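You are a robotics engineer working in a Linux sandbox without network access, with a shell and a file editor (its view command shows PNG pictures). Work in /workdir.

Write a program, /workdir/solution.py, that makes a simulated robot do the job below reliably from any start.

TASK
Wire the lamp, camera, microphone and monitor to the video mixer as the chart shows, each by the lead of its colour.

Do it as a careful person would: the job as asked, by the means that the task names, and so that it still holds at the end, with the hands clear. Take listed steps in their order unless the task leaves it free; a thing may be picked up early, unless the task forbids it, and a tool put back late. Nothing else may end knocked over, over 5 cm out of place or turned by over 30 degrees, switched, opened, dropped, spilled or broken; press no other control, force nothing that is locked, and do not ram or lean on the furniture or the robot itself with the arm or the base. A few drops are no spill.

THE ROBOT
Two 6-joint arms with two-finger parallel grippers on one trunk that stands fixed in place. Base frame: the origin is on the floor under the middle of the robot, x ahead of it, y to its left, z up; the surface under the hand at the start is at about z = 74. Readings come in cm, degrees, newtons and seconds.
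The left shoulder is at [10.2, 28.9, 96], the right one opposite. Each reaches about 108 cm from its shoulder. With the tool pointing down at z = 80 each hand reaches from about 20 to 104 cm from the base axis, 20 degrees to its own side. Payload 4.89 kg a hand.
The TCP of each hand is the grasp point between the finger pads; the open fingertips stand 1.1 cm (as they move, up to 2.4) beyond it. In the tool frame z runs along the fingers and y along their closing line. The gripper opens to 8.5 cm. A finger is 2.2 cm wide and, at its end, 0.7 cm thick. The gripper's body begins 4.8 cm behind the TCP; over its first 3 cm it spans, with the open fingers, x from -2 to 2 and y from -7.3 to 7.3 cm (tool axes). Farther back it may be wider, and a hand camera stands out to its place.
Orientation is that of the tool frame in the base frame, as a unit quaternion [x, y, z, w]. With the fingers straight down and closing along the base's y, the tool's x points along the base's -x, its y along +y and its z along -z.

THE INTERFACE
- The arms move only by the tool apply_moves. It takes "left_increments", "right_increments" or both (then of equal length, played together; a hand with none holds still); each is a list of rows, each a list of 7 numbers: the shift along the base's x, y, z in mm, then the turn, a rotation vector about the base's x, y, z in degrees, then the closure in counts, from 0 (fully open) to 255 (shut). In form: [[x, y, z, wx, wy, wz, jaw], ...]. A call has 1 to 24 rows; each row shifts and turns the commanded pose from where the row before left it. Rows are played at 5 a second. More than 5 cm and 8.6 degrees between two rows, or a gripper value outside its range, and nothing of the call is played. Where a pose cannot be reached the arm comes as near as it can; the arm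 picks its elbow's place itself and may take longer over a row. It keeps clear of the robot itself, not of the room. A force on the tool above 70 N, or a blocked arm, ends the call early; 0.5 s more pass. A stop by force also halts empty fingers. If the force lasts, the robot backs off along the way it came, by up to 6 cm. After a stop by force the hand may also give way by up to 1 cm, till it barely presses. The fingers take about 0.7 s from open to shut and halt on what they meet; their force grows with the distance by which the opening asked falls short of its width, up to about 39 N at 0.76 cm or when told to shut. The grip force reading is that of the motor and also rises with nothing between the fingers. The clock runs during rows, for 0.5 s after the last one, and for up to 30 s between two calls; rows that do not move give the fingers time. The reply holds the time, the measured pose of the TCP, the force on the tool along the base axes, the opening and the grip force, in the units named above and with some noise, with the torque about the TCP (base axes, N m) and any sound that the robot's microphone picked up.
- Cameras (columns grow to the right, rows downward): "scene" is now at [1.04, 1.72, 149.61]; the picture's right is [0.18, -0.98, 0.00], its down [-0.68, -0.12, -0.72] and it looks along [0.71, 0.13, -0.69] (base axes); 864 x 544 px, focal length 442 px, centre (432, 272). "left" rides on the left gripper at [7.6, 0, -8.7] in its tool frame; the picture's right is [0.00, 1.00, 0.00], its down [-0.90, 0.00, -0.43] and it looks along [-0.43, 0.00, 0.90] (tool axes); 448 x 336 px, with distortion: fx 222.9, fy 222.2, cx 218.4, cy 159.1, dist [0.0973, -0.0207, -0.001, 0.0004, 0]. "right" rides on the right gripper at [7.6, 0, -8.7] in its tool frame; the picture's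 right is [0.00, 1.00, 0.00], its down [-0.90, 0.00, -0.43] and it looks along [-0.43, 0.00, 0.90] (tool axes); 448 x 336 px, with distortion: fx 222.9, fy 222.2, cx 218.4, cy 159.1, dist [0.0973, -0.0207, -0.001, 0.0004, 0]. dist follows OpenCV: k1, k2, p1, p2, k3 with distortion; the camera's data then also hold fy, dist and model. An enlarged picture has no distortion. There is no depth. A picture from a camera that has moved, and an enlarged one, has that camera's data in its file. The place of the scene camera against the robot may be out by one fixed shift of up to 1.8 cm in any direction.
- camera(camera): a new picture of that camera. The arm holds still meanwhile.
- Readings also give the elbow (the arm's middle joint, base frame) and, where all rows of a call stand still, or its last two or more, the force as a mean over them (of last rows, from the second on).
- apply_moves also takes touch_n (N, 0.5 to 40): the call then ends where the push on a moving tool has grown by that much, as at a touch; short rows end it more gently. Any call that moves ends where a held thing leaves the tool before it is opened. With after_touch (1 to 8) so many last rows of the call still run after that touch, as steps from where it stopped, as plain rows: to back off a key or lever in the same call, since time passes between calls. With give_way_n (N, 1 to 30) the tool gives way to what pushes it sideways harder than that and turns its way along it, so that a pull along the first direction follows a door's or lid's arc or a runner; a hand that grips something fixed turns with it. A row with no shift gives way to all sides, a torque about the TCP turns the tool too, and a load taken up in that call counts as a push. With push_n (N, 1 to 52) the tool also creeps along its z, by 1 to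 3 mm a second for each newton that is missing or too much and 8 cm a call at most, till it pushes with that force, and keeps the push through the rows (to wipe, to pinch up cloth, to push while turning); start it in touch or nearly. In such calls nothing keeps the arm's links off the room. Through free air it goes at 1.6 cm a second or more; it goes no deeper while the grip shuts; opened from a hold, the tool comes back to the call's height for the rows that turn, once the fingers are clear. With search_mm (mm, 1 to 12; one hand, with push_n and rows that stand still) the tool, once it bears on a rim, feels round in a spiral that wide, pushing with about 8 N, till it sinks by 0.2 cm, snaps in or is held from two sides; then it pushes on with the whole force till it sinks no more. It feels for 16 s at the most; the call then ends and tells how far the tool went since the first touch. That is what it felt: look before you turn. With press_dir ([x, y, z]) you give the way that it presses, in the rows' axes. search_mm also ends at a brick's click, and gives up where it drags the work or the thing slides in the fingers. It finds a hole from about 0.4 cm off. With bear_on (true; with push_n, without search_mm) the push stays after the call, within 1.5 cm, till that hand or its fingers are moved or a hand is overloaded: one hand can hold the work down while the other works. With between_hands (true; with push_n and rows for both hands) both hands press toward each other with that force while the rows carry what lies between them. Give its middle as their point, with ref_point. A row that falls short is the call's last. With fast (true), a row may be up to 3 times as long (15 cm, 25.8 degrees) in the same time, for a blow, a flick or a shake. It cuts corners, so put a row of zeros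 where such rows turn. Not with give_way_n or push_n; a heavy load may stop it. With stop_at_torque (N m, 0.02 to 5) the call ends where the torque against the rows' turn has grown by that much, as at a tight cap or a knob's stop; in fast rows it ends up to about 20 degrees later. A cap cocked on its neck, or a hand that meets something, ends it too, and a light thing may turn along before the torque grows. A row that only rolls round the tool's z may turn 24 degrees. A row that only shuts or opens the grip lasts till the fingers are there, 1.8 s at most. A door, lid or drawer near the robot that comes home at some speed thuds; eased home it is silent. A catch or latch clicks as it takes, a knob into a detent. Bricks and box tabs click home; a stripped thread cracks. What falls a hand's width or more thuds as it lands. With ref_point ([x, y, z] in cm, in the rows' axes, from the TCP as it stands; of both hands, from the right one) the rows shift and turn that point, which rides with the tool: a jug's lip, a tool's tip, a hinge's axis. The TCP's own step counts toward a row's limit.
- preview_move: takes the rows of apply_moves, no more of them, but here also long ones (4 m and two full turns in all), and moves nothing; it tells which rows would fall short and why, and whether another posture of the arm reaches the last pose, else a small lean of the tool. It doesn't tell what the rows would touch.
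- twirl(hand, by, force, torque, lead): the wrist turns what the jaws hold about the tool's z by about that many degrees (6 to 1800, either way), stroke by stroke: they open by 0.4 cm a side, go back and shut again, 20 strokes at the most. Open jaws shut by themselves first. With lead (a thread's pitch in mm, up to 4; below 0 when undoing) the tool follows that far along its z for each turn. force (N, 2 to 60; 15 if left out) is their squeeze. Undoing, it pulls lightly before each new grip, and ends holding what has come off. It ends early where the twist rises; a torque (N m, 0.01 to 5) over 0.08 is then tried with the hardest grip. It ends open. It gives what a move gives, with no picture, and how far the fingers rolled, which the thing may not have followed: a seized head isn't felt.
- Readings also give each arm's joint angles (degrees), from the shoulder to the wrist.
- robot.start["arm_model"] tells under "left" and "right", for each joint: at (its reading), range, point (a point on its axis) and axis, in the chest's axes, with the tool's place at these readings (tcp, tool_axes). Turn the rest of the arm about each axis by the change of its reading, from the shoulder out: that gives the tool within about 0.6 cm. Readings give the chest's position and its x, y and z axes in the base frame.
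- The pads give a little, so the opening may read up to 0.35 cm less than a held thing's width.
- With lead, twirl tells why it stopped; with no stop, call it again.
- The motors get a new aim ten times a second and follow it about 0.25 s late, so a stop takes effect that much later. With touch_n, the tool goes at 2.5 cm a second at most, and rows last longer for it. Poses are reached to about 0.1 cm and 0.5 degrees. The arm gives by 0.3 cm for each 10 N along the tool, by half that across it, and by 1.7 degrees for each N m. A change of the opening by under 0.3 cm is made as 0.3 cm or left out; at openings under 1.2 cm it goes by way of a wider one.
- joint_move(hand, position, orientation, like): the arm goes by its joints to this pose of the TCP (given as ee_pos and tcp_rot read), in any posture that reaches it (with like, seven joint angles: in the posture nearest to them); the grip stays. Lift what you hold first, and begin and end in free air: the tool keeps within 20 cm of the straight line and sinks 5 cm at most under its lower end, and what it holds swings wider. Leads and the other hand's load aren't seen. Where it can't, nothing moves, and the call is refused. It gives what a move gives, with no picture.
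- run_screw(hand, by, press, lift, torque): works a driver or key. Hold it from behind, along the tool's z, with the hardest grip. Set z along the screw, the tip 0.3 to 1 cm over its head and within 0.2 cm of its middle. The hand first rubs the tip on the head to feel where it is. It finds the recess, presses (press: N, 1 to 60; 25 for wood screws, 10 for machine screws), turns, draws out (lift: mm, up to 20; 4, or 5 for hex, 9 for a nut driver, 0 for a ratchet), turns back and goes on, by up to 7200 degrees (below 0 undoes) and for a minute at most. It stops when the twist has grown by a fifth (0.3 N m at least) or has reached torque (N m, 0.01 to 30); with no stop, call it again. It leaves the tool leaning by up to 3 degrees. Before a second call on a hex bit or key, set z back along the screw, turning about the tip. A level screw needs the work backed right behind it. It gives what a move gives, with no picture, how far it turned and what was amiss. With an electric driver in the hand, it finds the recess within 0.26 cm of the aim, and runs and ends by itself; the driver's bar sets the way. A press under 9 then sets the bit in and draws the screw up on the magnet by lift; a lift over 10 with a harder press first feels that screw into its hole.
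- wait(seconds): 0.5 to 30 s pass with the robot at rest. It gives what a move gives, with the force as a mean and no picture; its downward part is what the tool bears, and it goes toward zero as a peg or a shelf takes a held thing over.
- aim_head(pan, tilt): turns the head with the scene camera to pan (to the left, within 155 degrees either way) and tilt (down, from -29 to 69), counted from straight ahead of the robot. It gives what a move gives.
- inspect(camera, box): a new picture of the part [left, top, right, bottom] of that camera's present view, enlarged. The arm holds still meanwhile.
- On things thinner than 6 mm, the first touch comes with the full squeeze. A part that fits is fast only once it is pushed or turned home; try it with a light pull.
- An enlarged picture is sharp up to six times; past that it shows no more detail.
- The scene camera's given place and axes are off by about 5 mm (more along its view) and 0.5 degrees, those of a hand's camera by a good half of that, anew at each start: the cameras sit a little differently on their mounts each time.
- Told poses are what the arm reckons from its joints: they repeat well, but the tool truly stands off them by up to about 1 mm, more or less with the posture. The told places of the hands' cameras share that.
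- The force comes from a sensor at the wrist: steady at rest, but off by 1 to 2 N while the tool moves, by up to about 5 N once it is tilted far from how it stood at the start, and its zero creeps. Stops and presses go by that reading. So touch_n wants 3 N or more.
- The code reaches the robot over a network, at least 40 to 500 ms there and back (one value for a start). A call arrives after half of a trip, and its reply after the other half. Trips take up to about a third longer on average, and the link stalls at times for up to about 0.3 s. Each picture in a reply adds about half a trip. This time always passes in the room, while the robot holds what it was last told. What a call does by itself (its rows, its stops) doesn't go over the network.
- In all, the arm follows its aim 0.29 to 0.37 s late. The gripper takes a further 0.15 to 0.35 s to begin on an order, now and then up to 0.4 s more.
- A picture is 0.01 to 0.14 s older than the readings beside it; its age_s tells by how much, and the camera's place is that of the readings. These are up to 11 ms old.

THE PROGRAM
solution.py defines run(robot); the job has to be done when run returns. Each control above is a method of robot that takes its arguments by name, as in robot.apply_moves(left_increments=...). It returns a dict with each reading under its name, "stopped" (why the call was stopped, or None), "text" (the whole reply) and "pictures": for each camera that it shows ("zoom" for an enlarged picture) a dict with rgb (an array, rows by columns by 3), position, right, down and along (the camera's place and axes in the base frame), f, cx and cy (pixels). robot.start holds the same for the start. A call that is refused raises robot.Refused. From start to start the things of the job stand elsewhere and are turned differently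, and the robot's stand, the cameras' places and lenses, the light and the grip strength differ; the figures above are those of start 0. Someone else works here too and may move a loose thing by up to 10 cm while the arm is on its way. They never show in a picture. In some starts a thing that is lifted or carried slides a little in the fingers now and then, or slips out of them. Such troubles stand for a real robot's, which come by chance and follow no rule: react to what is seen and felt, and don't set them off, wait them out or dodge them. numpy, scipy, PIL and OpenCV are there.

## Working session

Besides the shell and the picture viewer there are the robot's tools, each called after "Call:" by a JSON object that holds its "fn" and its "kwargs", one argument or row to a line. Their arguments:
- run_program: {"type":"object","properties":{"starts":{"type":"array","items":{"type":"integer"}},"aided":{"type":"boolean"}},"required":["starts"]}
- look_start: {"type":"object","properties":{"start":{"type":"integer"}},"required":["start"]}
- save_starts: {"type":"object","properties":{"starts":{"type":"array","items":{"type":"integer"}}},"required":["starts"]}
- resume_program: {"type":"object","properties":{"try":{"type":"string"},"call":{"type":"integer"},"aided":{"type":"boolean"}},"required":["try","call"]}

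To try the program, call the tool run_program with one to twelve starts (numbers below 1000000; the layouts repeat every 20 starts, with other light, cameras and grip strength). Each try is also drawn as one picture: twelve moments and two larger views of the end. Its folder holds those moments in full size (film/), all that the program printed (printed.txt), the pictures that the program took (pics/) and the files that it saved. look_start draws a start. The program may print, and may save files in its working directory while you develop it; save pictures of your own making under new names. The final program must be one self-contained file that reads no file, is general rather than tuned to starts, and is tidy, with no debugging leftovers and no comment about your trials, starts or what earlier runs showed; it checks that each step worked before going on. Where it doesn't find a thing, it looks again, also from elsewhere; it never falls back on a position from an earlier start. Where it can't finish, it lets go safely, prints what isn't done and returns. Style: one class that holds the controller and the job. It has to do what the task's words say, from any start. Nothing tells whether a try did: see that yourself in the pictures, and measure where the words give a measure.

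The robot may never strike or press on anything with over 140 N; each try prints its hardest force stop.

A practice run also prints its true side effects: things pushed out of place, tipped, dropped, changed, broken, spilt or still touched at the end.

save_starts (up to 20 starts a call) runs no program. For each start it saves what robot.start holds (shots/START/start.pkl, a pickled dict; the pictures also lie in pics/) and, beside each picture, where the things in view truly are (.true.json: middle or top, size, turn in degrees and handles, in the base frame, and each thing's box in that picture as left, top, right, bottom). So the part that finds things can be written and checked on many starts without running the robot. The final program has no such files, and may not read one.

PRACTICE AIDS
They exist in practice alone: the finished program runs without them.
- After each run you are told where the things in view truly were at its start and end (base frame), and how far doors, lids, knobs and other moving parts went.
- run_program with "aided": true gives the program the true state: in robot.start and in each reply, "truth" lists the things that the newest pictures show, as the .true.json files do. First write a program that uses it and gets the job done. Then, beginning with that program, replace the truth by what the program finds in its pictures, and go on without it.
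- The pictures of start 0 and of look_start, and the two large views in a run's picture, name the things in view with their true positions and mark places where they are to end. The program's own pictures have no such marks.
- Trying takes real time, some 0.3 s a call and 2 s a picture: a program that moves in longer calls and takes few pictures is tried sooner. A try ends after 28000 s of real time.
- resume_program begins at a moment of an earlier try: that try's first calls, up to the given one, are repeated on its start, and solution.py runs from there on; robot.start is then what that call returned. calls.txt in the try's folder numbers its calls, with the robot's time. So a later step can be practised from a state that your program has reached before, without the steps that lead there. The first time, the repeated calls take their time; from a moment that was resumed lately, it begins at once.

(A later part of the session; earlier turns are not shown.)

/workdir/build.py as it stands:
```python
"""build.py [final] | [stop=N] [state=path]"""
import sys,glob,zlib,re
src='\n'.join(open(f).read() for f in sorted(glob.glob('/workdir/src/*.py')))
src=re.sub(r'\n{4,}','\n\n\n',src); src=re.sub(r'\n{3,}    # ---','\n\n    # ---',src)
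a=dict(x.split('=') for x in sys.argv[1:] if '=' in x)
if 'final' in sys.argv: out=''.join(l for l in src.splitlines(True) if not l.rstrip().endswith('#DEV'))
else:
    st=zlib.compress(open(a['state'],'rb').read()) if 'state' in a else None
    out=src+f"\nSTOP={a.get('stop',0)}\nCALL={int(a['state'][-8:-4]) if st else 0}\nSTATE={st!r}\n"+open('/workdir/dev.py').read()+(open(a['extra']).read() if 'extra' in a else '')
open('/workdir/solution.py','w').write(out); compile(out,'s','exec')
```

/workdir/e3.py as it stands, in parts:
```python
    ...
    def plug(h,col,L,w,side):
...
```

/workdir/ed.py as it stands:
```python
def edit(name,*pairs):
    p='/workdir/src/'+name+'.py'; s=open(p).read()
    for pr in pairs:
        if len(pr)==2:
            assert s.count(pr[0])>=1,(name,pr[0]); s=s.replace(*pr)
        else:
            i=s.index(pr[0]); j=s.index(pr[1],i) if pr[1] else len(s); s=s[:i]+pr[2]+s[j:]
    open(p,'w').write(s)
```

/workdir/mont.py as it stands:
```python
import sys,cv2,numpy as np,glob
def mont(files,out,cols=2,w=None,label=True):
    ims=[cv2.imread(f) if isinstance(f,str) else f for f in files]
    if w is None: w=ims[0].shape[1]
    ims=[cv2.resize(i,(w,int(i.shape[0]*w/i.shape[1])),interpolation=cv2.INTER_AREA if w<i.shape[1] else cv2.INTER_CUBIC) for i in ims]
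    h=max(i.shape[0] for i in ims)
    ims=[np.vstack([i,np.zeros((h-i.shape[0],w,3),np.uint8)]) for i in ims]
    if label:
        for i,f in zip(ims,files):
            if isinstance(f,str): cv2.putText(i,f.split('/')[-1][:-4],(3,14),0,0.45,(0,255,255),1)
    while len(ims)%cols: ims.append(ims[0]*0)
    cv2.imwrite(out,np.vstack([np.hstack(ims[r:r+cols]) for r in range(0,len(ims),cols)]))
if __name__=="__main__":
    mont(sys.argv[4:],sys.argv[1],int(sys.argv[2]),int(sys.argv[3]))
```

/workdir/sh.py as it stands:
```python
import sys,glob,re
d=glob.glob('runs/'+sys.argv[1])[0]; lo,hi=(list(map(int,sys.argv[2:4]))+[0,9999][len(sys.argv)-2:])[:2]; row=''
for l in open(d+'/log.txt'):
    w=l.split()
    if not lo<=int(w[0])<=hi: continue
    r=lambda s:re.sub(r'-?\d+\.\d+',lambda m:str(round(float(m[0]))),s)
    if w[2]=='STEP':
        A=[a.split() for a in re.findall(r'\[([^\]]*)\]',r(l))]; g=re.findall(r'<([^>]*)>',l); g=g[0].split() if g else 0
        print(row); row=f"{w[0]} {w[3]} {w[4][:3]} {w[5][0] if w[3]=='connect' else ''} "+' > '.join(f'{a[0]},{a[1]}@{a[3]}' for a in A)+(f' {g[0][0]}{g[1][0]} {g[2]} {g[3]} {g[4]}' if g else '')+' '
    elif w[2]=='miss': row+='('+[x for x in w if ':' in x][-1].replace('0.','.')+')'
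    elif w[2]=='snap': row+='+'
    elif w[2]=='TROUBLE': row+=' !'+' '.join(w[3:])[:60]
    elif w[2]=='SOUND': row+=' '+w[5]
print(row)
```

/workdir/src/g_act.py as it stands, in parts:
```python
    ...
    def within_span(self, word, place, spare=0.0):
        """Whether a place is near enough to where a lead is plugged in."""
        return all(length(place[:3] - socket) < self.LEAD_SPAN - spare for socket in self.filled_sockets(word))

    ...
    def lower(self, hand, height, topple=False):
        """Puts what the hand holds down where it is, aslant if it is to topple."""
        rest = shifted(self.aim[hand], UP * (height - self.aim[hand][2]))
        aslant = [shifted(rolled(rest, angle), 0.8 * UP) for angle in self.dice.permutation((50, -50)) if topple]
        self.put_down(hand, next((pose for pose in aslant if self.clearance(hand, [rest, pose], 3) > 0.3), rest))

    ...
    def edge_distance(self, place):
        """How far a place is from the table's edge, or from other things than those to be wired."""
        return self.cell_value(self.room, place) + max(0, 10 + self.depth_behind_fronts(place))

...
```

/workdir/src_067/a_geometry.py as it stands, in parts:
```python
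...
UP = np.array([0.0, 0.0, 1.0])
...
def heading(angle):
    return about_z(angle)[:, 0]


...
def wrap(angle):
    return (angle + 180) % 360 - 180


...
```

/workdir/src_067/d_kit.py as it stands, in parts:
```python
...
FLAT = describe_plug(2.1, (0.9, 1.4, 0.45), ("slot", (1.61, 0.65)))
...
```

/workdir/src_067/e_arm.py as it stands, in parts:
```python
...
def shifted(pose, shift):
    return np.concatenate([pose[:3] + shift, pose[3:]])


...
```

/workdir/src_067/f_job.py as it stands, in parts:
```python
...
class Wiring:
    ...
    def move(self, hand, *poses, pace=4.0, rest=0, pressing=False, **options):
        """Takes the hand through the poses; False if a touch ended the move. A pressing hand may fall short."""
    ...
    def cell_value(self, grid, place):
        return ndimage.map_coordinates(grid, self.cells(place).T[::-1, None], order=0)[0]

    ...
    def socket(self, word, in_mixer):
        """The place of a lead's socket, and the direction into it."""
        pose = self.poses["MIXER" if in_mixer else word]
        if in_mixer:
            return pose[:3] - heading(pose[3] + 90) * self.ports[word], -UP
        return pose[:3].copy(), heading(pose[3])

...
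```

View /workdir/my/a.png

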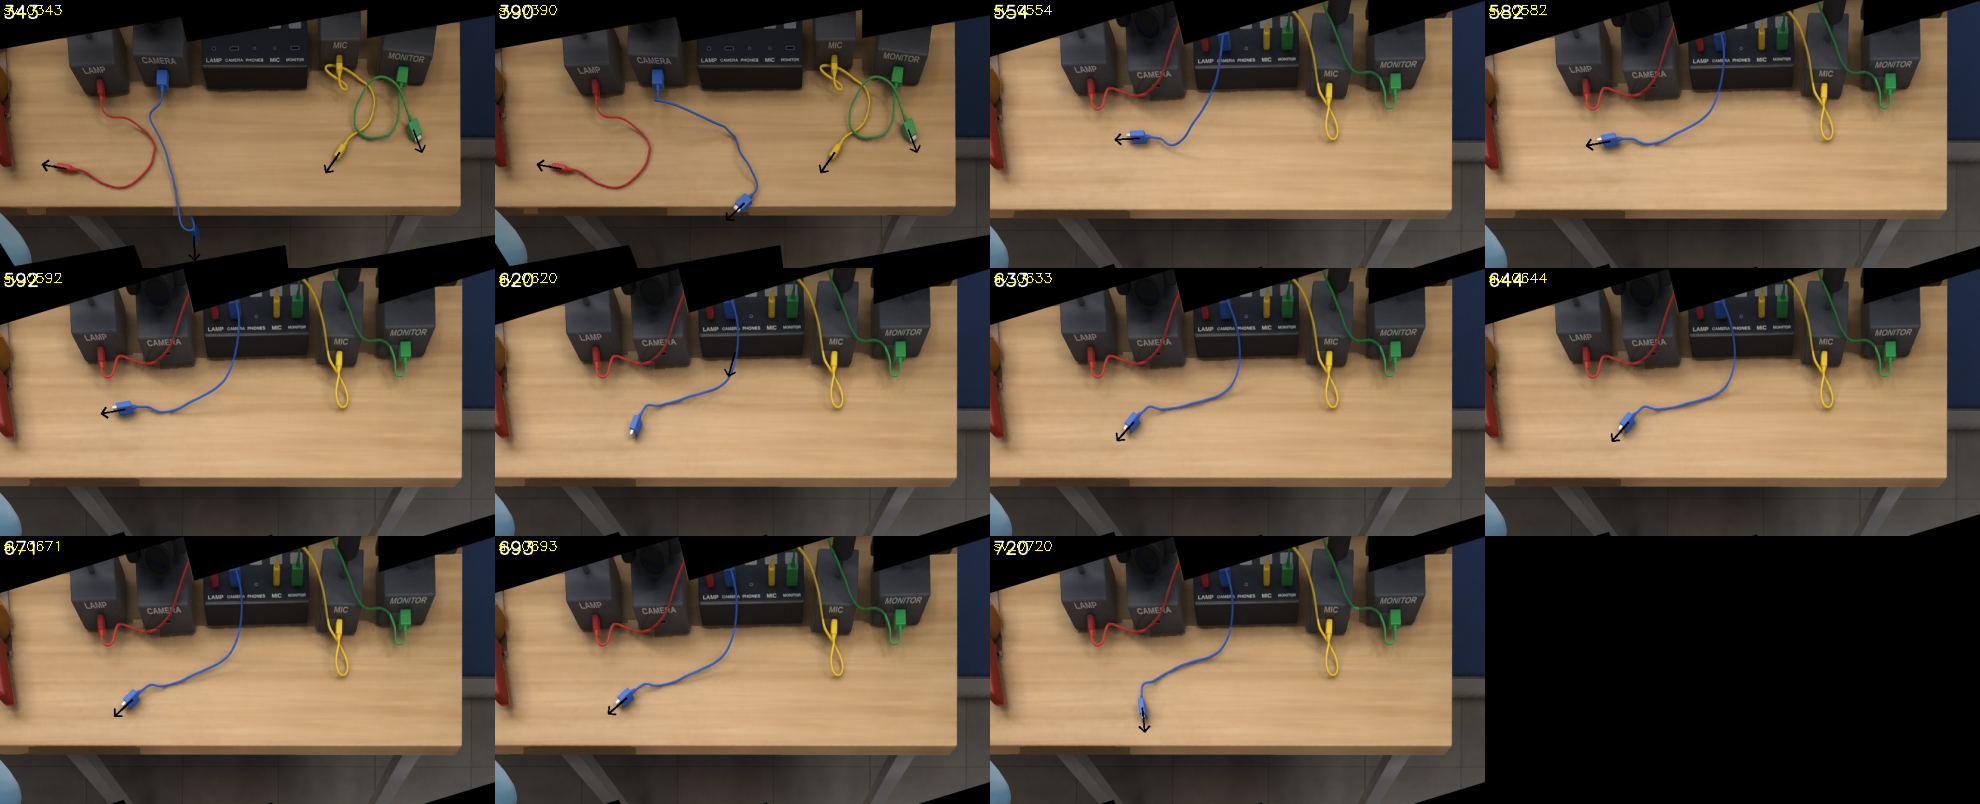

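```bash
cd /workdir && awk '$1>=343 && $1<=384 {print $1,$3,$4,$5,$(NF-2),$(NF-1),$NF}' runs/072_start492/moves.txt | tr '\n' ';'; python - <<'EOF'
from ed import edit
edit('g_act',
("        on_edge = self.held[hand].width","    def edge_distance(",
"""        self.move(hand, shifted(goal, self.DRAG_LIFT * UP), pace=1.5, touch_n=4.5)
        self.lower(hand, goal[2], topple=self.held[hand].width < self.things[word].plug.width - 0.3)

"""),
("""        for distance, direction in product((5, 8, 11, 14, 18, 23), range(80, 281, 20)):
            spot = np.array([*(end.plug[:3] + distance * heading(direction)), direction, 0])
            if self.cell_value(self.room, spot) > 4 and self.within_span(word, spot):
                cost = (0.03 * distance + abs(direction - 180) / 150 + abs(wrap(direction - end.plug[3])) / 150
""","""        for distance, direction in product((5, 8, 11, 14, 18, 23), range(80, 281, 20)):
            spot = np.array([*(end.plug[:3] + distance * heading(direction)), direction, 0])
            if (word, True) in self.home and self.things[word].plug is FLAT:
                # Anywhere but straight before the port, the cable's twist would stand the plug on its edge.
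                spot[1], spot[3] = self.socket(word, True)[0][1], 180
            if self.cell_value(self.room, spot) > 4 and self.within_span(word, spot):
                cost = (0.03 * distance + abs(direction - 180) / 150 + abs(wrap(direction - end.plug[3])) / 150
"""))
EOF
python build.py state=runs/067_start486/state_0549.pkl stop=640
```

```text
344 [53.1 26.8 80.5 [0 -1 0];345 [53.1 26.8 76.5 [0 -2 0];346 [53.1 26.8 76.5 [0 -1 0];347 [53.1 26.8 78.3 [0 -1 -1];348 [53.1 26.8 78.3 [1 -1 -1];349 [53.4 26.5 78.7 [0 -1 -1];350 [53.8 26.1 79.1 [1 -1 -1];351 [54.2 25.7 79.5 [-0 -0 -0];352 [54.6 25.3 79.9 [-0 -0 -1];353 [55 24.9 80.3 [-0 -0 -1];354 [55.4 24.5 80.7 [0 -0 -1];355 [55.8 24.1 81.1 [-0 -0 -1];356 [56.2 23.7 81.6 [-0 -0 -1];357 [56.6 23.3 82 [-0 -1 -1];358 [56.9 23 82.4 [-0 -0 -1];359 [57.3 22.6 82.8 [-1 -0 -1];360 [57.7 22.2 83.2 [-0 -0 -1];361 [58.1 21.8 83.6 [-0 -0 -1];362 [58.5 21.4 84 [0 -1 -1];363 [58.9 21 84.4 [-0 -0 -2];364 [59.3 20.6 84.8 [-1 -1 -2];365 [59.7 20.2 85.2 [-4 0 -5];366 [60 19.9 85.6 [-0 -0 -1];367 [60.4 19.5 86 [-1 -0 -1];368 [60.8 19.1 86.4 [-0 -0 -1];369 [61.2 18.7 86.8 [-0 -0 -1];370 [61.6 18.3 87.2 [-1 -1 -1];371 [62 17.9 87.7 [0 -0 -1];372 [62.4 17.5 88.1 [0 0 -1];373 [62.8 17.1 88.5 [0 -0 -1];374 [63.1 16.8 88.9 [0 -1 -1];375 [63.5 16.4 89.3 [-0 -0 -1];376 [63.9 16 89.7 [-0 0 -1];377 [64.3 15.6 90.1 [-0 -0 -1];378 [64.7 15.2 90.5 [-0 1 -1];379 [65.1 14.8 90.9 [0 0 -1];380 [65.1 14.8 77.5 [0 -0 0];381 [65.1 14.8 76.5 [0 -1 0];382 [65.1 14.8 76.5 [0 -1 0];383 [65.1 14.8 78 [-0 -0 -1];384 [65.1 14.8 78 [0 -0 -1];
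```

Call:
{"fn": "resume_program", "kwargs": {
  "try": "067_start486",
  "call": 549
}}

```text
start 486: the program ran to its end; ended at 1155 s after 98 calls; force stops 0; side effects: none; picture: runs/074_start486/film.png
truly, at the start (base frame, cm): red lead middle [72.4, 28.3, 74.5]; red plug middle [67.3, 30.0, 74.6], turned -93.0 degrees; red plug middle [66.6, 16.0, 74.6], turned -93.0 degrees; blue lead middle [70.1, 11.9, 74.5]; blue plug middle [66.0, 24.5, 74.6], turned -123.0 degrees; blue plug middle [58.4, 12.8, 74.6], turned -123.0 degrees; yellow lead middle [75.3, 4.6, 74.3]; yellow plug middle [64.6, -1.9, 74.6], turned -93.0 degrees; yellow plug middle [65.2, 12.1, 74.6], turned -93.0 degrees; green lead middle [70.6, -23.7, 74.3]; green plug middle [63.0, -31.2, 74.6], turned -73.0 degrees; green plug middle [59.0, -17.8, 74.6], turned -73.0 degrees; video lamp middle [80.1, 36.9, 84.2], turned -87.0 degrees; video camera middle [79.6, 23.6, 82.0], turned -87.0 degrees; desk microphone middle [79.3, -11.6, 84.0], turned -91.0 degrees; field monitor middle [81.1, -24.6, 83.0], turned -89.0 degrees
truly, at the end (base frame, cm): red lead middle [73.9, 25.2, 79.0]; red plug middle [73.1, 36.6, 77.0], turned 93.0 degrees; red plug middle [78.8, 13.2, 80.3], turned -88.0 degrees; blue lead middle [68.5, 6.0, 82.6]; blue plug middle [63.4, 15.1, 75.0], turned 86.0 degrees; blue plug middle [78.9, 9.3, 80.5], turned -88.0 degrees; yellow lead middle [72.5, -8.0, 79.5]; yellow plug middle [72.4, -11.5, 77.0], turned 89.0 degrees; yellow plug middle [79.2, 1.2, 80.1], turned -89.0 degrees; green lead middle [75.5, -14.0, 81.5]; green plug middle [74.0, -24.7, 77.0], turned 92.0 degrees; green plug middle [79.3, -2.8, 80.4], turned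 -90.0 degrees; brown carton right bottom flap middle [61.5, 81.5, 74.6], turned to -0.0 degrees (shut 90.0, open 0.0)
truly, parts that move: brown carton right bottom flap turns from 90 (shut) to 0 (open) degrees: -0 at the start, -0 to -0 on the way, -0 at the end; brown carton back bottom flap turns from 90 (shut) to 0 (open) degrees: 0 at the start, 0 to 0 on the way, 0 at the end
Setback with the CAMERA lead: the blue plug does not show clearly
Setback with the CAMERA lead: the blue plug does not show clearly
Setback with the CAMERA lead: the blue plug does not show clearly
Not plugged in: CAMERA lead at the device
```

```bash
cd /workdir && python sh.py 074_start486; python mont.py my/a.png 4 495 $(ls runs/074_start486/sv_*jpg | head -8)
```

```text
554 shift CAM  65,28@94 > 61,9@0 lT 0 0.55 0 
576 connect CAM F 61,6@477 rF 20 0.15 0  !the blue plug does not show clearly
586 shift CAM  61,6@477 > 63,9@0 lT 0 0.55 0 
608 connect CAM F 66,16@85 lF 20 0.15 0  !the blue plug does not show clearly
618 connect CAM F 66,16@85 rF 20 0.15 0  !the blue plug does not show clearly
628 shift CAM  66,16@85 > 61,9@0 lT 20 0.55 0 
```

View /workdir/my/a.png

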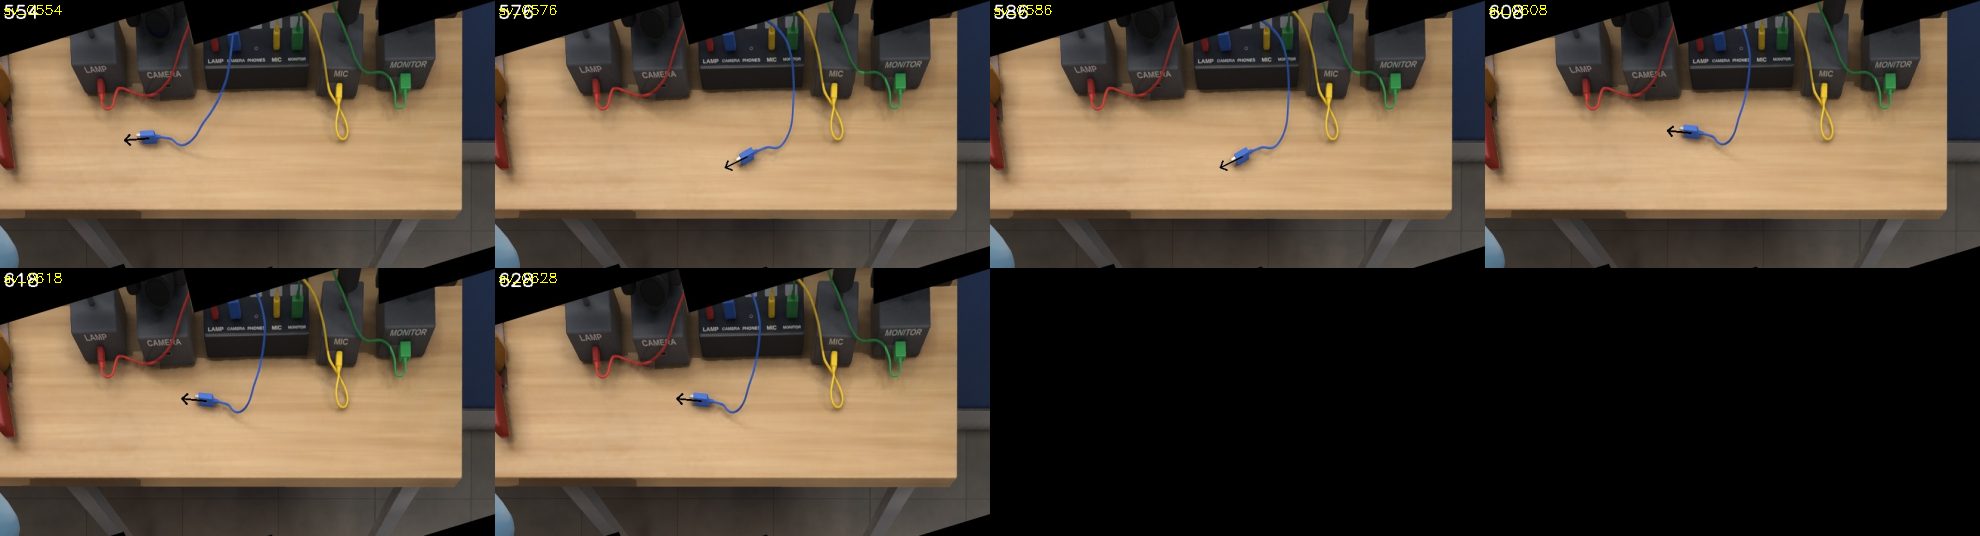

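```bash
cd /workdir && python - <<'EOF'
from ed import edit
edit('g_act',
("            if (word, True) in self.home and self.things[word].plug is FLAT:","            if self.cell_value(self.room, spot) > 4 and",""))
EOF
python build.py final; python unused.py; awk 'length>120' solution.py; python build.py; cp -r src src_075
```

```text
unused def __init__
unused local hands_for {'self'}
```

Call:
{"fn": "run_program", "kwargs": {
  "starts": [500,504,506,508,511,512,514,515,502,505,513,516]
}}

```text
start 500: the program ran to its end; ended at 1429 s after 880 calls; force stops 0; side effects: none; picture: runs/075_start500/film.png
truly, at the start (base frame, cm): red lead middle [85.6, 35.9, 74.4]; red plug middle [79.4, 46.6, 74.6], turned -107.0 degrees; red plug middle [72.9, 31.3, 74.6], turned -104.0 degrees; blue lead middle [85.8, 35.5, 74.3]; blue plug middle [73.9, 39.4, 74.6], turned -77.0 degrees; blue plug middle [78.1, 25.4, 74.6], turned -69.0 degrees; yellow lead middle [82.7, 13.1, 74.3]; yellow plug middle [72.9, 5.3, 74.6], turned -85.0 degrees; yellow plug middle [71.7, 19.2, 74.6], turned -85.0 degrees; green lead middle [78.7, -7.6, 74.3]; green plug middle [68.1, -13.9, 74.6], turned -94.0 degrees; green plug middle [69.0, 0.1, 74.6], turned -94.0 degrees; video camera middle [91.0, 29.1, 82.1], turned -87.0 degrees
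truly, at the end (base frame, cm): red lead middle [89.1, 32.7, 80.0]; red plug middle [92.0, 18.5, 80.4], turned -92.0 degrees; red plug middle [92.0, 41.8, 77.0], turned 108.0 degrees; blue lead middle [88.4, 20.7, 83.5]; blue plug middle [83.4, 28.5, 76.9], turned 102.0 degrees; blue plug middle [91.7, 14.4, 80.4], turned -96.0 degrees; yellow lead middle [86.8, 2.1, 79.6]; yellow plug middle [90.7, 6.4, 80.1], turned -99.0 degrees; yellow plug middle [84.7, -7.0, 77.0], turned 90.0 degrees; green lead middle [84.7, -10.6, 80.1]; green plug middle [84.4, -18.8, 77.0], turned 86.0 degrees; green plug middle [90.3, 2.4, 80.4], turned -98.0 degrees
truly, parts that move: brown carton right wall turns from 90 (shut) to 0 (open) degrees: 2 at the start, 2 to 2 on the way, 2 at the end; brown carton right bottom flap turns from 90 (shut) to 0 (open) degrees: -0 at the start, -0 to -0 on the way, -0 at the end
Setback with the MONITOR lead: the plug did not go in
Setback with the LAMP lead: the fingers missed the red cable
Setback with the LAMP lead: the red plug does not show clearly
Setback with the LAMP lead: a cable lies against the red plug
Setback with the LAMP lead: the fingers missed the red plug
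Setback with the LAMP lead: the fingers missed the red cable
Not plugged in: LAMP lead at the mixer

start 504: the program ran to its end; ended at 958 s after 458 calls; force stops 0; side effects: none; picture: runs/075_start504/film.png
truly, at the start (base frame, cm): red lead middle [72.8, 41.9, 74.3]; red plug middle [61.9, 47.8, 74.6], turned -84.0 degrees; red plug middle [63.4, 33.9, 74.6], turned -84.0 degrees; blue lead middle [76.8, 14.9, 74.3]; blue plug middle [66.7, 22.1, 74.6], turned -91.0 degrees; blue plug middle [66.5, 8.1, 74.6], turned -91.0 degrees; yellow lead middle [73.3, 2.9, 74.4]; yellow plug middle [66.6, 0.7, 74.6], turned -89.0 degrees; yellow plug middle [66.2, 14.7, 74.6], turned -89.0 degrees; green lead middle [75.5, -23.2, 74.5]; green plug middle [71.3, -28.4, 74.6], turned -88.0 degrees; green plug middle [70.8, -14.4, 74.6], turned -88.0 degrees; field monitor middle [81.5, -24.0, 83.0], turned -90.0 degrees; desk microphone middle [81.7, -11.5, 84.0], turned -94.0 degrees; video camera middle [82.1, 23.5, 82.1], turned -87.0 degrees; video lamp middle [85.4, 36.7, 84.2], turned -90.0 degrees
truly, at the end (base frame, cm): red lead middle [77.3, 25.0, 79.8]; red plug middle [78.4, 36.7, 77.0], turned 91.0 degrees; red plug middle [79.7, 13.5, 80.3], turned -90.0 degrees; blue lead middle [70.5, 17.0, 81.9]; blue plug middle [74.6, 23.0, 77.0], turned -86.0 degrees; blue plug middle [79.8, 9.5, 80.4], turned 90.0 degrees; yellow lead middle [73.7, -5.9, 79.1]; yellow plug middle [74.9, -11.1, 77.0], turned 86.0 degrees; yellow plug middle [79.7, 1.5, 80.1], turned -91.0 degrees; green lead middle [75.7, -11.1, 80.7]; green plug middle [74.4, -24.0, 77.0], turned 90.0 degrees; green plug middle [79.7, -2.5, 80.4], turned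 -91.0 degrees; brown carton right bottom flap middle [61.5, 81.5, 74.6], turned to -0.0 degrees (shut 90.0, open 0.0)
truly, parts that move: brown carton right bottom flap turns from 90 (shut) to 0 (open) degrees: -0 at the start, -0 to -0 on the way, -0 at the end; brown carton right wall turns from 90 (shut) to 0 (open) degrees: 2 at the start, 2 to 2 on the way, 2 at the end
All four leads are plugged in.

start 506: the program ran to its end; ended at 1485 s after 834 calls; force stops 0; side effects: none; picture: runs/075_start506/film.png
truly, at the start (base frame, cm): red lead middle [72.4, 28.3, 74.5]; red plug middle [67.3, 30.0, 74.6], turned -93.0 degrees; red plug middle [66.6, 16.0, 74.6], turned -93.0 degrees; blue lead middle [70.1, 11.9, 74.5]; blue plug middle [66.0, 24.5, 74.6], turned -123.0 degrees; blue plug middle [58.4, 12.8, 74.6], turned -123.0 degrees; yellow lead middle [75.3, 4.6, 74.3]; yellow plug middle [64.6, -1.9, 74.6], turned -93.0 degrees; yellow plug middle [65.2, 12.1, 74.6], turned -93.0 degrees; green lead middle [70.6, -23.7, 74.3]; green plug middle [63.0, -31.2, 74.6], turned -73.0 degrees; green plug middle [59.0, -17.8, 74.6], turned -73.0 degrees; desk microphone middle [79.3, -11.6, 84.0], turned -91.0 degrees; field monitor middle [81.1, -24.6, 83.0], turned -89.0 degrees; video camera middle [79.6, 23.6, 82.0], turned -87.0 degrees; video lamp middle [80.1, 36.9, 84.2], turned -87.0 degrees
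truly, at the end (base frame, cm): red lead middle [71.6, 21.6, 78.7]; red plug middle [78.8, 13.2, 80.3], turned -88.0 degrees; red plug middle [72.7, 35.5, 77.0], turned 102.0 degrees; blue lead middle [72.2, 13.9, 78.5]; blue plug middle [72.0, 23.1, 77.0], turned 95.0 degrees; blue plug middle [78.8, 9.1, 80.4], turned -89.0 degrees; yellow lead middle [73.3, 1.3, 78.2]; yellow plug middle [72.4, -11.1, 77.0], turned 85.0 degrees; yellow plug middle [79.1, 1.2, 80.1], turned -88.0 degrees; green lead middle [75.4, -14.2, 81.4]; green plug middle [74.0, -24.7, 77.0], turned 91.0 degrees; green plug middle [79.2, -2.8, 80.4], turned -90.0 degrees; brown carton back bottom flap middle [61.1, 85.0, 75.3], turned to 0.0 degrees (shut 90.0, open 0.0)
truly, parts that move: brown carton right bottom flap turns from 90 (shut) to 0 (open) degrees: -0 at the start, -0 to -0 on the way, -0 at the end; brown carton back bottom flap turns from 90 (shut) to 0 (open) degrees: 0 at the start, 0 to 0 on the way, 0 at the end
Not plugged in: LAMP lead at the mixer

start 508: the program ran to its end; ended at 1120 s after 681 calls; force stops 0; side effects: none; picture: runs/075_start508/film.png
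truly, at the start (base frame, cm): red lead middle [71.4, 40.7, 74.3]; red plug middle [64.4, 50.9, 74.6], turned -111.0 degrees; red plug middle [59.4, 37.8, 74.6], turned -111.0 degrees; blue lead middle [71.6, 5.5, 74.3]; blue plug middle [62.8, 14.1, 74.6], turned -100.0 degrees; blue plug middle [60.3, 0.3, 74.6], turned -100.0 degrees; yellow lead middle [75.9, 1.9, 74.4]; yellow plug middle [68.1, -8.0, 74.6], turned -72.0 degrees; yellow plug middle [63.7, 5.2, 74.6], turned -73.0 degrees; green lead middle [71.4, -16.2, 74.3]; green plug middle [64.1, -26.2, 74.6], turned -70.0 degrees; green plug middle [59.4, -13.0, 74.6], turned -70.0 degrees; video lamp middle [86.2, 41.8, 84.2], turned -89.0 degrees; desk microphone middle [81.5, -7.0, 84.0], turned -90.0 degrees; red tape gun middle [72.4, 65.4, 76.9], turned 10.0 degrees; video camera middle [82.0, 28.5, 82.0], turned -87.0 degrees
truly, at the end (base frame, cm): red lead middle [78.0, 28.5, 81.5]; red plug middle [79.1, 41.6, 77.0], turned 92.0 degrees; red plug middle [81.7, 18.0, 80.3], turned -89.0 degrees; blue lead middle [74.9, 18.0, 78.1]; blue plug middle [74.4, 28.1, 77.0], turned 94.0 degrees; blue plug middle [81.7, 14.0, 80.4], turned 91.0 degrees; yellow lead middle [76.4, 4.1, 77.8]; yellow plug middle [74.7, -7.0, 77.0], turned 89.0 degrees; yellow plug middle [81.8, 6.0, 80.1], turned -87.0 degrees; green lead middle [78.9, -8.7, 80.9]; green plug middle [78.3, -20.1, 77.0], turned 93.0 degrees; green plug middle [81.9, 2.0, 80.4], turned -90.0 degrees
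truly, parts that move: brown carton right bottom flap turns from 90 (shut) to 0 (open) degrees: -0 at the start, -0 to -0 on the way, -0 at the end
Setback with the CAMERA lead: the fingers closed to 2.32 cm on the blue plug
Setback with the CAMERA lead: stopped in row 2 (left hand): the held thing left the tool; the commanded pose is now the measured one
All four leads are plugged in.

start 511: the program ran to its end; ended at 1429 s after 824 calls; force stops 0; side effects: none; picture: runs/075_start511/film.png
truly, at the start (base frame, cm): red lead middle [75.7, 36.3, 74.3]; red plug middle [71.9, 45.9, 74.6], turned -117.0 degrees; red plug middle [65.5, 33.4, 74.6], turned -117.0 degrees; blue lead middle [68.6, 23.7, 74.3]; blue plug middle [58.7, 32.7, 74.6], turned -91.0 degrees; blue plug middle [58.5, 18.7, 74.6], turned -91.0 degrees; yellow lead middle [75.1, -15.3, 75.0]; yellow plug middle [65.3, -23.6, 74.6], turned -120.0 degrees; yellow plug middle [72.3, -11.5, 74.6], turned -120.0 degrees; green lead middle [73.0, -24.1, 74.3]; green plug middle [68.0, -30.7, 74.6], turned -70.0 degrees; green plug middle [63.1, -17.6, 74.6], turned -70.0 degrees; field monitor middle [80.7, -24.5, 83.0], turned -86.0 degrees; desk microphone middle [83.3, -11.7, 84.0], turned -91.0 degrees; video camera middle [83.2, 23.8, 82.0], turned -89.0 degrees; video lamp middle [83.3, 36.6, 84.2], turned -94.0 degrees
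truly, at the end (base frame, cm): red lead middle [76.4, 24.7, 82.3]; red plug middle [76.2, 37.1, 77.0], turned 86.0 degrees; red plug middle [79.6, 13.6, 80.3], turned -90.0 degrees; blue lead middle [75.0, 19.7, 79.9]; blue plug middle [75.6, 23.6, 77.0], turned 91.0 degrees; blue plug middle [79.5, 9.5, 80.4], turned -89.0 degrees; yellow lead middle [78.1, -1.4, 82.2]; yellow plug middle [76.5, -11.6, 77.0], turned 88.0 degrees; yellow plug middle [79.3, 1.6, 80.1], turned -91.0 degrees; green lead middle [75.9, -13.4, 81.9]; green plug middle [73.7, -24.9, 77.0], turned 94.0 degrees; green plug middle [79.3, -2.4, 80.4], turned -92.0 degrees; brown carton right bottom flap middle [61.5, 81.5, 74.6], turned to -0.0 degrees (shut 90.0, open 0.0)
truly, parts that move: brown carton right bottom flap turns from 90 (shut) to 0 (open) degrees: -0 at the start, -0 to -0 on the way, -0 at the end; brown carton right wall turns from 90 (shut) to 0 (open) degrees: 2 at the start, 2 to 2 on the way, 2 at the end
Setback with the MIC lead: the plug did not go in
Setback with the MIC lead: the plug did not go in
All four leads are plugged in.

start 512: the program ran to its end; ended at 1182 s after 713 calls; force stops 0; side effects: none; picture: runs/075_start512/film.png
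truly, at the start (base frame, cm): red lead middle [72.3, 39.6, 74.3]; red plug middle [65.4, 49.9, 74.6], turned -112.0 degrees; red plug middle [60.2, 36.9, 74.6], turned -112.0 degrees; blue lead middle [74.1, 19.6, 74.6]; blue plug middle [71.1, 26.0, 74.6], turned -110.0 degrees; blue plug middle [66.4, 12.8, 74.6], turned -110.0 degrees; yellow lead middle [73.2, -3.3, 74.3]; yellow plug middle [61.2, -6.8, 74.6], turned -107.0 degrees; yellow plug middle [65.4, 6.5, 74.6], turned -107.0 degrees; green lead middle [67.6, -18.7, 74.3]; green plug middle [60.3, -28.6, 74.6], turned -71.0 degrees; green plug middle [55.7, -15.4, 74.6], turned -71.0 degrees; field monitor middle [81.8, -20.7, 83.0], turned -97.0 degrees; video camera middle [81.8, 28.4, 82.0], turned -92.0 degrees; video lamp middle [79.4, 41.6, 84.3], turned -86.0 degrees; desk microphone middle [84.2, -6.9, 84.0], turned -89.0 degrees
truly, at the end (base frame, cm): red lead middle [71.9, 30.2, 80.0]; red plug middle [78.4, 17.9, 80.3], turned -90.0 degrees; red plug middle [72.4, 41.1, 77.0], turned 95.0 degrees; blue lead middle [72.2, 17.9, 81.1]; blue plug middle [78.5, 13.9, 80.4], turned 90.0 degrees; blue plug middle [74.1, 28.5, 77.0], turned 91.0 degrees; yellow lead middle [72.6, 1.7, 79.1]; yellow plug middle [75.7, -7.2, 77.0], turned 91.0 degrees; yellow plug middle [78.5, 5.9, 80.1], turned -91.0 degrees; green lead middle [76.9, -8.1, 82.7]; green plug middle [74.8, -19.8, 77.0], turned 83.0 degrees; green plug middle [78.5, 1.8, 80.4], turned -90.0 degrees
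truly, parts that move: brown carton right wall turns from 90 (shut) to 0 (open) degrees: 2 at the start, 2 to 2 on the way, 2 at the end; brown carton back bottom flap turns from 90 (shut) to 0 (open) degrees: 0 at the start, 0 to 0 on the way, 0 at the end
Setback with the MIC lead: the plug did not go in
Setback with the CAMERA lead: a cable lies against the blue plug
All four leads are plugged in.

start 514: the program ran to its end; ended at 1013 s after 506 calls; force stops 0; side effects: none; picture: runs/075_start514/film.png
truly, at the start (base frame, cm): red lead middle [72.0, 41.3, 74.3]; red plug middle [59.8, 43.8, 74.6], turned -67.0 degrees; red plug middle [65.3, 30.9, 74.6], turned -67.0 degrees; blue lead middle [73.7, 15.3, 74.4]; blue plug middle [68.3, 21.4, 74.6], turned -88.0 degrees; blue plug middle [68.9, 7.4, 74.6], turned -88.0 degrees; yellow lead middle [74.2, -5.7, 74.4]; yellow plug middle [65.5, -14.3, 74.6], turned -102.0 degrees; yellow plug middle [68.3, -0.6, 74.6], turned -102.0 degrees; green lead middle [76.7, -27.0, 74.3]; green plug middle [65.8, -32.8, 74.6], turned -96.0 degrees; green plug middle [67.3, -18.9, 74.6], turned -96.0 degrees; video camera middle [79.6, 23.6, 82.0], turned -86.0 degrees; video lamp middle [83.2, 37.2, 84.3], turned -85.0 degrees; field monitor middle [82.0, -24.7, 83.1], turned -92.0 degrees; desk microphone middle [85.7, -11.3, 84.0], turned -91.0 degrees
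truly, at the end (base frame, cm): red lead middle [76.4, 27.5, 81.0]; red plug middle [79.6, 13.5, 80.3], turned -89.0 degrees; red plug middle [76.1, 36.4, 77.0], turned 96.0 degrees; blue lead middle [74.4, 14.8, 81.5]; blue plug middle [71.9, 22.9, 77.0], turned 99.0 degrees; blue plug middle [79.6, 9.5, 80.3], turned -90.0 degrees; yellow lead middle [74.5, -8.1, 79.4]; yellow plug middle [79.6, 1.5, 80.1], turned -91.0 degrees; yellow plug middle [78.9, -11.2, 77.0], turned 90.0 degrees; green lead middle [73.5, -10.1, 78.9]; green plug middle [79.6, -2.7, 80.5], turned -90.0 degrees; green plug middle [74.9, -24.4, 77.0], turned 87.0 degrees; brown carton back bottom flap middle [61.1, 85.0, 75.3], turned to 0.0 degrees (shut 90.0, open 0.0)
truly, parts that move: brown carton right bottom flap turns from 90 (shut) to 0 (open) degrees: -0 at the start, -0 to -0 on the way, -0 at the end; brown carton back bottom flap turns from 90 (shut) to 0 (open) degrees: 0 at the start, 0 to 0 on the way, 0 at the end
Setback with the CAMERA lead: a cable lies against the blue plug
Setback with the CAMERA lead: the fingers ride up on the blue plug
All four leads are plugged in.

start 515: the program ran to its end; ended at 1263 s after 709 calls; force stops 0; side effects: none; picture: runs/075_start515/film.png
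truly, at the start (base frame, cm): red lead middle [79.8, 37.7, 74.3]; red plug middle [73.1, 48.2, 74.6], turned -113.0 degrees; red plug middle [67.6, 35.3, 74.6], turned -113.0 degrees; blue lead middle [78.4, 5.6, 74.3]; blue plug middle [72.5, 16.5, 74.6], turned -117.0 degrees; blue plug middle [66.2, 4.0, 74.6], turned -117.0 degrees; yellow lead middle [85.0, -0.4, 74.3]; yellow plug middle [75.7, -8.8, 74.7], turned -81.0 degrees; yellow plug middle [73.7, 5.0, 74.6], turned -82.0 degrees; green lead middle [77.9, -10.9, 74.3]; green plug middle [73.2, -22.3, 74.6], turned -57.0 degrees; green plug middle [65.5, -10.6, 74.6], turned -57.0 degrees; field monitor middle [89.2, -21.0, 83.0], turned -98.0 degrees; desk microphone middle [92.2, -6.2, 84.0], turned -92.0 degrees; video mixer middle [89.0, 10.3, 76.5], turned -88.0 degrees
truly, at the end (base frame, cm): red lead middle [82.6, 30.1, 83.5]; red plug middle [81.7, 41.8, 77.0], turned 91.0 degrees; red plug middle [85.7, 19.9, 80.3], turned -100.0 degrees; blue lead middle [80.1, 18.7, 83.3]; blue plug middle [85.0, 16.0, 80.4], turned -101.0 degrees; blue plug middle [81.4, 28.5, 77.0], turned 92.0 degrees; yellow lead middle [83.1, 0.9, 79.9]; yellow plug middle [85.4, -6.0, 77.0], turned 88.0 degrees; yellow plug middle [83.5, 8.1, 80.1], turned 79.0 degrees; green lead middle [83.4, -7.1, 82.1]; green plug middle [82.2, -19.9, 77.0], turned 80.0 degrees; green plug middle [82.8, 4.2, 80.4], turned -100.0 degrees
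truly, parts that move: brown carton right wall turns from 90 (shut) to 0 (open) degrees: 2 at the start, 2 to 2 on the way, 2 at the end; brown carton right bottom flap turns from 90 (shut) to 0 (open) degrees: -0 at the start, -0 to -0 on the way, -0 at the end
All four leads are plugged in.

start 502: the program ran to its end; ended at 1282 s after 745 calls; force stops 0; side effects: none; picture: runs/075_start502/film.png
truly, at the start (base frame, cm): red lead middle [75.5, 28.0, 74.4]; red plug middle [70.3, 34.2, 74.6], turned -119.0 degrees; red plug middle [63.5, 21.9, 74.6], turned -119.0 degrees; blue lead middle [71.7, 21.1, 74.3]; blue plug middle [62.3, 29.1, 74.6], turned -96.0 degrees; blue plug middle [60.9, 15.2, 74.6], turned -96.0 degrees; yellow lead middle [78.8, 1.6, 74.3]; yellow plug middle [70.5, -3.2, 74.6], turned -89.0 degrees; yellow plug middle [70.2, 10.8, 74.6], turned -89.0 degrees; green lead middle [82.6, -19.3, 74.3]; green plug middle [74.8, -28.9, 74.6], turned -74.0 degrees; green plug middle [70.8, -15.5, 74.6], turned -74.0 degrees; field monitor middle [86.4, -19.0, 83.1], turned -90.0 degrees; desk microphone middle [86.5, -7.0, 84.0], turned -90.0 degrees
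truly, at the end (base frame, cm): red lead middle [80.5, 28.2, 79.5]; red plug middle [82.7, 40.7, 77.0], turned 104.0 degrees; red plug middle [85.0, 18.0, 80.3], turned -82.0 degrees; blue lead middle [78.6, 24.4, 79.3]; blue plug middle [85.4, 13.9, 80.4], turned -83.0 degrees; blue plug middle [79.4, 28.9, 77.1], turned 92.0 degrees; yellow lead middle [80.9, 1.6, 82.3]; yellow plug middle [86.3, 6.0, 80.1], turned 95.0 degrees; yellow plug middle [79.7, -7.0, 77.0], turned 90.0 degrees; green lead middle [79.4, -5.0, 78.7]; green plug middle [79.4, -18.8, 77.0], turned 86.0 degrees; green plug middle [86.7, 2.0, 80.4], turned -85.0 degrees
truly, parts that move: brown carton right bottom flap turns from 90 (shut) to 0 (open) degrees: -0 at the start, -0 to -0 on the way, -0 at the end
Setback with the CAMERA lead: the plug did not go in
Setback with the CAMERA lead: the plug has slid in the fingers
Setback with the CAMERA lead: the plug did not go in
All four leads are plugged in.

start 505: the program ran to its end; ended at 856 s after 501 calls; force stops 0; side effects: none; picture: runs/075_start505/film.png
truly, at the start (base frame, cm): red lead middle [75.5, 36.8, 74.3]; red plug middle [64.6, 42.6, 74.6], turned -84.0 degrees; red plug middle [66.1, 28.7, 74.6], turned -84.0 degrees; blue lead middle [72.7, 4.5, 75.1]; blue plug middle [72.8, 10.5, 74.6], turned -111.0 degrees; blue plug middle [67.7, -2.6, 74.6], turned -111.0 degrees; yellow lead middle [70.6, -0.2, 74.3]; yellow plug middle [58.1, -0.8, 74.6], turned -121.0 degrees; yellow plug middle [65.3, 11.2, 74.6], turned -121.0 degrees; green lead middle [71.4, -24.4, 74.3]; green plug middle [61.6, -31.0, 74.6], turned -93.0 degrees; green plug middle [62.3, -17.0, 74.6], turned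 -93.0 degrees; field monitor middle [80.9, -24.7, 83.0], turned -89.0 degrees; desk microphone middle [81.5, -12.0, 84.0], turned -90.0 degrees; video lamp middle [83.6, 36.9, 84.3], turned -88.0 degrees; video camera middle [87.9, 23.9, 82.0], turned -92.0 degrees
truly, at the end (base frame, cm): red lead middle [76.1, 26.0, 80.2]; red plug middle [81.6, 13.0, 80.3], turned -89.0 degrees; red plug middle [77.3, 36.6, 77.0], turned 95.0 degrees; blue lead middle [77.0, 19.4, 78.6]; blue plug middle [80.3, 24.1, 77.0], turned 88.0 degrees; blue plug middle [81.6, 8.9, 80.3], turned -91.0 degrees; yellow lead middle [72.4, -5.2, 77.9]; yellow plug middle [81.6, 0.9, 80.1], turned -90.0 degrees; yellow plug middle [74.7, -12.0, 77.0], turned 90.0 degrees; green lead middle [74.9, -15.3, 80.1]; green plug middle [73.7, -24.6, 77.0], turned 86.0 degrees; green plug middle [81.6, -3.1, 80.4], turned -90.0 degrees; brown carton right bottom flap middle [61.5, 81.5, 74.6], turned to -0.0 degrees (shut 90.0, open 0.0)
truly, parts that move: brown carton right bottom flap turns from 90 (shut) to 0 (open) degrees: -0 at the start, -0 to -0 on the way, -0 at the end; brown carton back bottom flap turns from 90 (shut) to 0 (open) degrees: 0 at the start, 0 to 0 on the way, 0 at the end
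Setback with the LAMP lead: the plug did not go in
All four leads are plugged in.

start 513: the program ran to its end; ended at 1197 s after 728 calls; force stops 0; side effects: none; picture: runs/075_start513/film.png
truly, at the start (base frame, cm): red lead middle [72.8, 36.7, 74.3]; red plug middle [64.9, 45.7, 74.6], turned -92.0 degrees; red plug middle [64.6, 31.7, 74.6], turned -92.0 degrees; blue lead middle [68.5, 22.1, 74.5]; blue plug middle [55.9, 25.1, 74.6], turned -52.0 degrees; blue plug middle [64.5, 14.0, 74.6], turned -52.0 degrees; yellow lead middle [75.6, -12.3, 74.3]; yellow plug middle [67.3, -21.8, 74.6], turned -75.0 degrees; yellow plug middle [63.8, -8.2, 74.6], turned -75.0 degrees; green lead middle [67.7, -18.1, 74.3]; green plug middle [60.1, -27.8, 74.6], turned -72.0 degrees; green plug middle [55.8, -14.5, 74.6], turned -72.0 degrees; video camera middle [80.2, 23.5, 82.0], turned -92.0 degrees; desk microphone middle [81.6, -12.0, 84.1], turned -90.0 degrees; field monitor middle [83.1, -25.1, 83.0], turned -90.0 degrees; video lamp middle [82.0, 36.4, 84.2], turned -84.0 degrees
truly, at the end (base frame, cm): red lead middle [73.3, 26.5, 80.5]; red plug middle [78.4, 12.8, 80.3], turned -89.0 degrees; red plug middle [75.0, 35.6, 77.0], turned 99.0 degrees; blue lead middle [70.3, 18.9, 79.7]; blue plug middle [78.5, 8.8, 80.4], turned -88.0 degrees; blue plug middle [72.7, 23.7, 77.0], turned 89.0 degrees; yellow lead middle [75.1, -7.1, 79.0]; yellow plug middle [78.7, 0.8, 80.1], turned -88.0 degrees; yellow plug middle [80.9, -15.2, 77.0], turned 83.0 degrees; green lead middle [78.7, -13.2, 80.1]; green plug middle [76.0, -25.2, 77.0], turned 89.0 degrees; green plug middle [78.8, -3.2, 80.4], turned -89.0 degrees
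truly, parts that move: brown carton right bottom flap turns from 90 (shut) to 0 (open) degrees: -0 at the start, -0 to -0 on the way, -0 at the end; brown carton back wall turns from 90 (shut) to 0 (open) degrees: 178 at the start, 178 to 178 on the way, 178 at the end; brown carton back bottom flap turns from 90 (shut) to 0 (open) degrees: 0 at the start, 0 to 0 on the way, 0 at the end
Setback with the MIC lead: the plug did not go in
Setback with the MIC lead: the plug did not go in
Setback with the MIC lead: the plug did not go in
Setback with the MIC lead: the plug did not go in
All four leads are plugged in.

start 516: the program ran to its end; ended at 651 s after 366 calls; force stops 0; side effects: none; picture: runs/075_start516/film.png
truly, at the start (base frame, cm): red lead middle [73.2, 37.7, 74.3]; red plug middle [61.2, 40.6, 74.6], turned -69.0 degrees; red plug middle [66.2, 27.5, 74.6], turned -69.0 degrees; blue lead middle [70.8, 14.7, 74.3]; blue plug middle [59.9, 20.5, 74.6], turned -84.0 degrees; blue plug middle [61.4, 6.6, 74.6], turned -84.0 degrees; yellow lead middle [79.8, 12.3, 74.4]; yellow plug middle [74.3, 1.1, 74.6], turned -60.0 degrees; yellow plug middle [67.3, 13.2, 74.6], turned -61.0 degrees; green lead middle [77.7, -18.6, 74.3]; green plug middle [72.1, -21.6, 74.6], turned -81.0 degrees; green plug middle [70.0, -7.7, 74.6], turned -81.0 degrees; field monitor middle [85.4, -24.5, 83.0], turned -92.0 degrees; desk microphone middle [86.5, -12.0, 84.0], turned -90.0 degrees; video camera middle [87.0, 24.0, 82.0], turned -90.0 degrees
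truly, at the end (base frame, cm): red lead middle [81.7, 24.3, 80.3]; red plug middle [85.9, 35.6, 77.0], turned 114.0 degrees; red plug middle [85.5, 13.6, 80.3], turned -92.0 degrees; blue lead middle [80.2, 19.8, 79.4]; blue plug middle [79.4, 24.0, 77.0], turned 90.0 degrees; blue plug middle [85.3, 9.6, 80.3], turned -92.0 degrees; yellow lead middle [81.4, -7.5, 79.9]; yellow plug middle [85.1, 1.6, 80.1], turned 88.0 degrees; yellow plug middle [79.7, -12.0, 77.0], turned 90.0 degrees; green lead middle [79.8, -13.2, 78.4]; green plug middle [78.4, -24.2, 77.0], turned 88.0 degrees; green plug middle [84.9, -2.4, 80.4], turned -92.0 degrees
truly, parts that move: brown carton right wall turns from 90 (shut) to 0 (open) degrees: 2 at the start, 2 to 2 on the way, 2 at the end
All four leads are plugged in.
```

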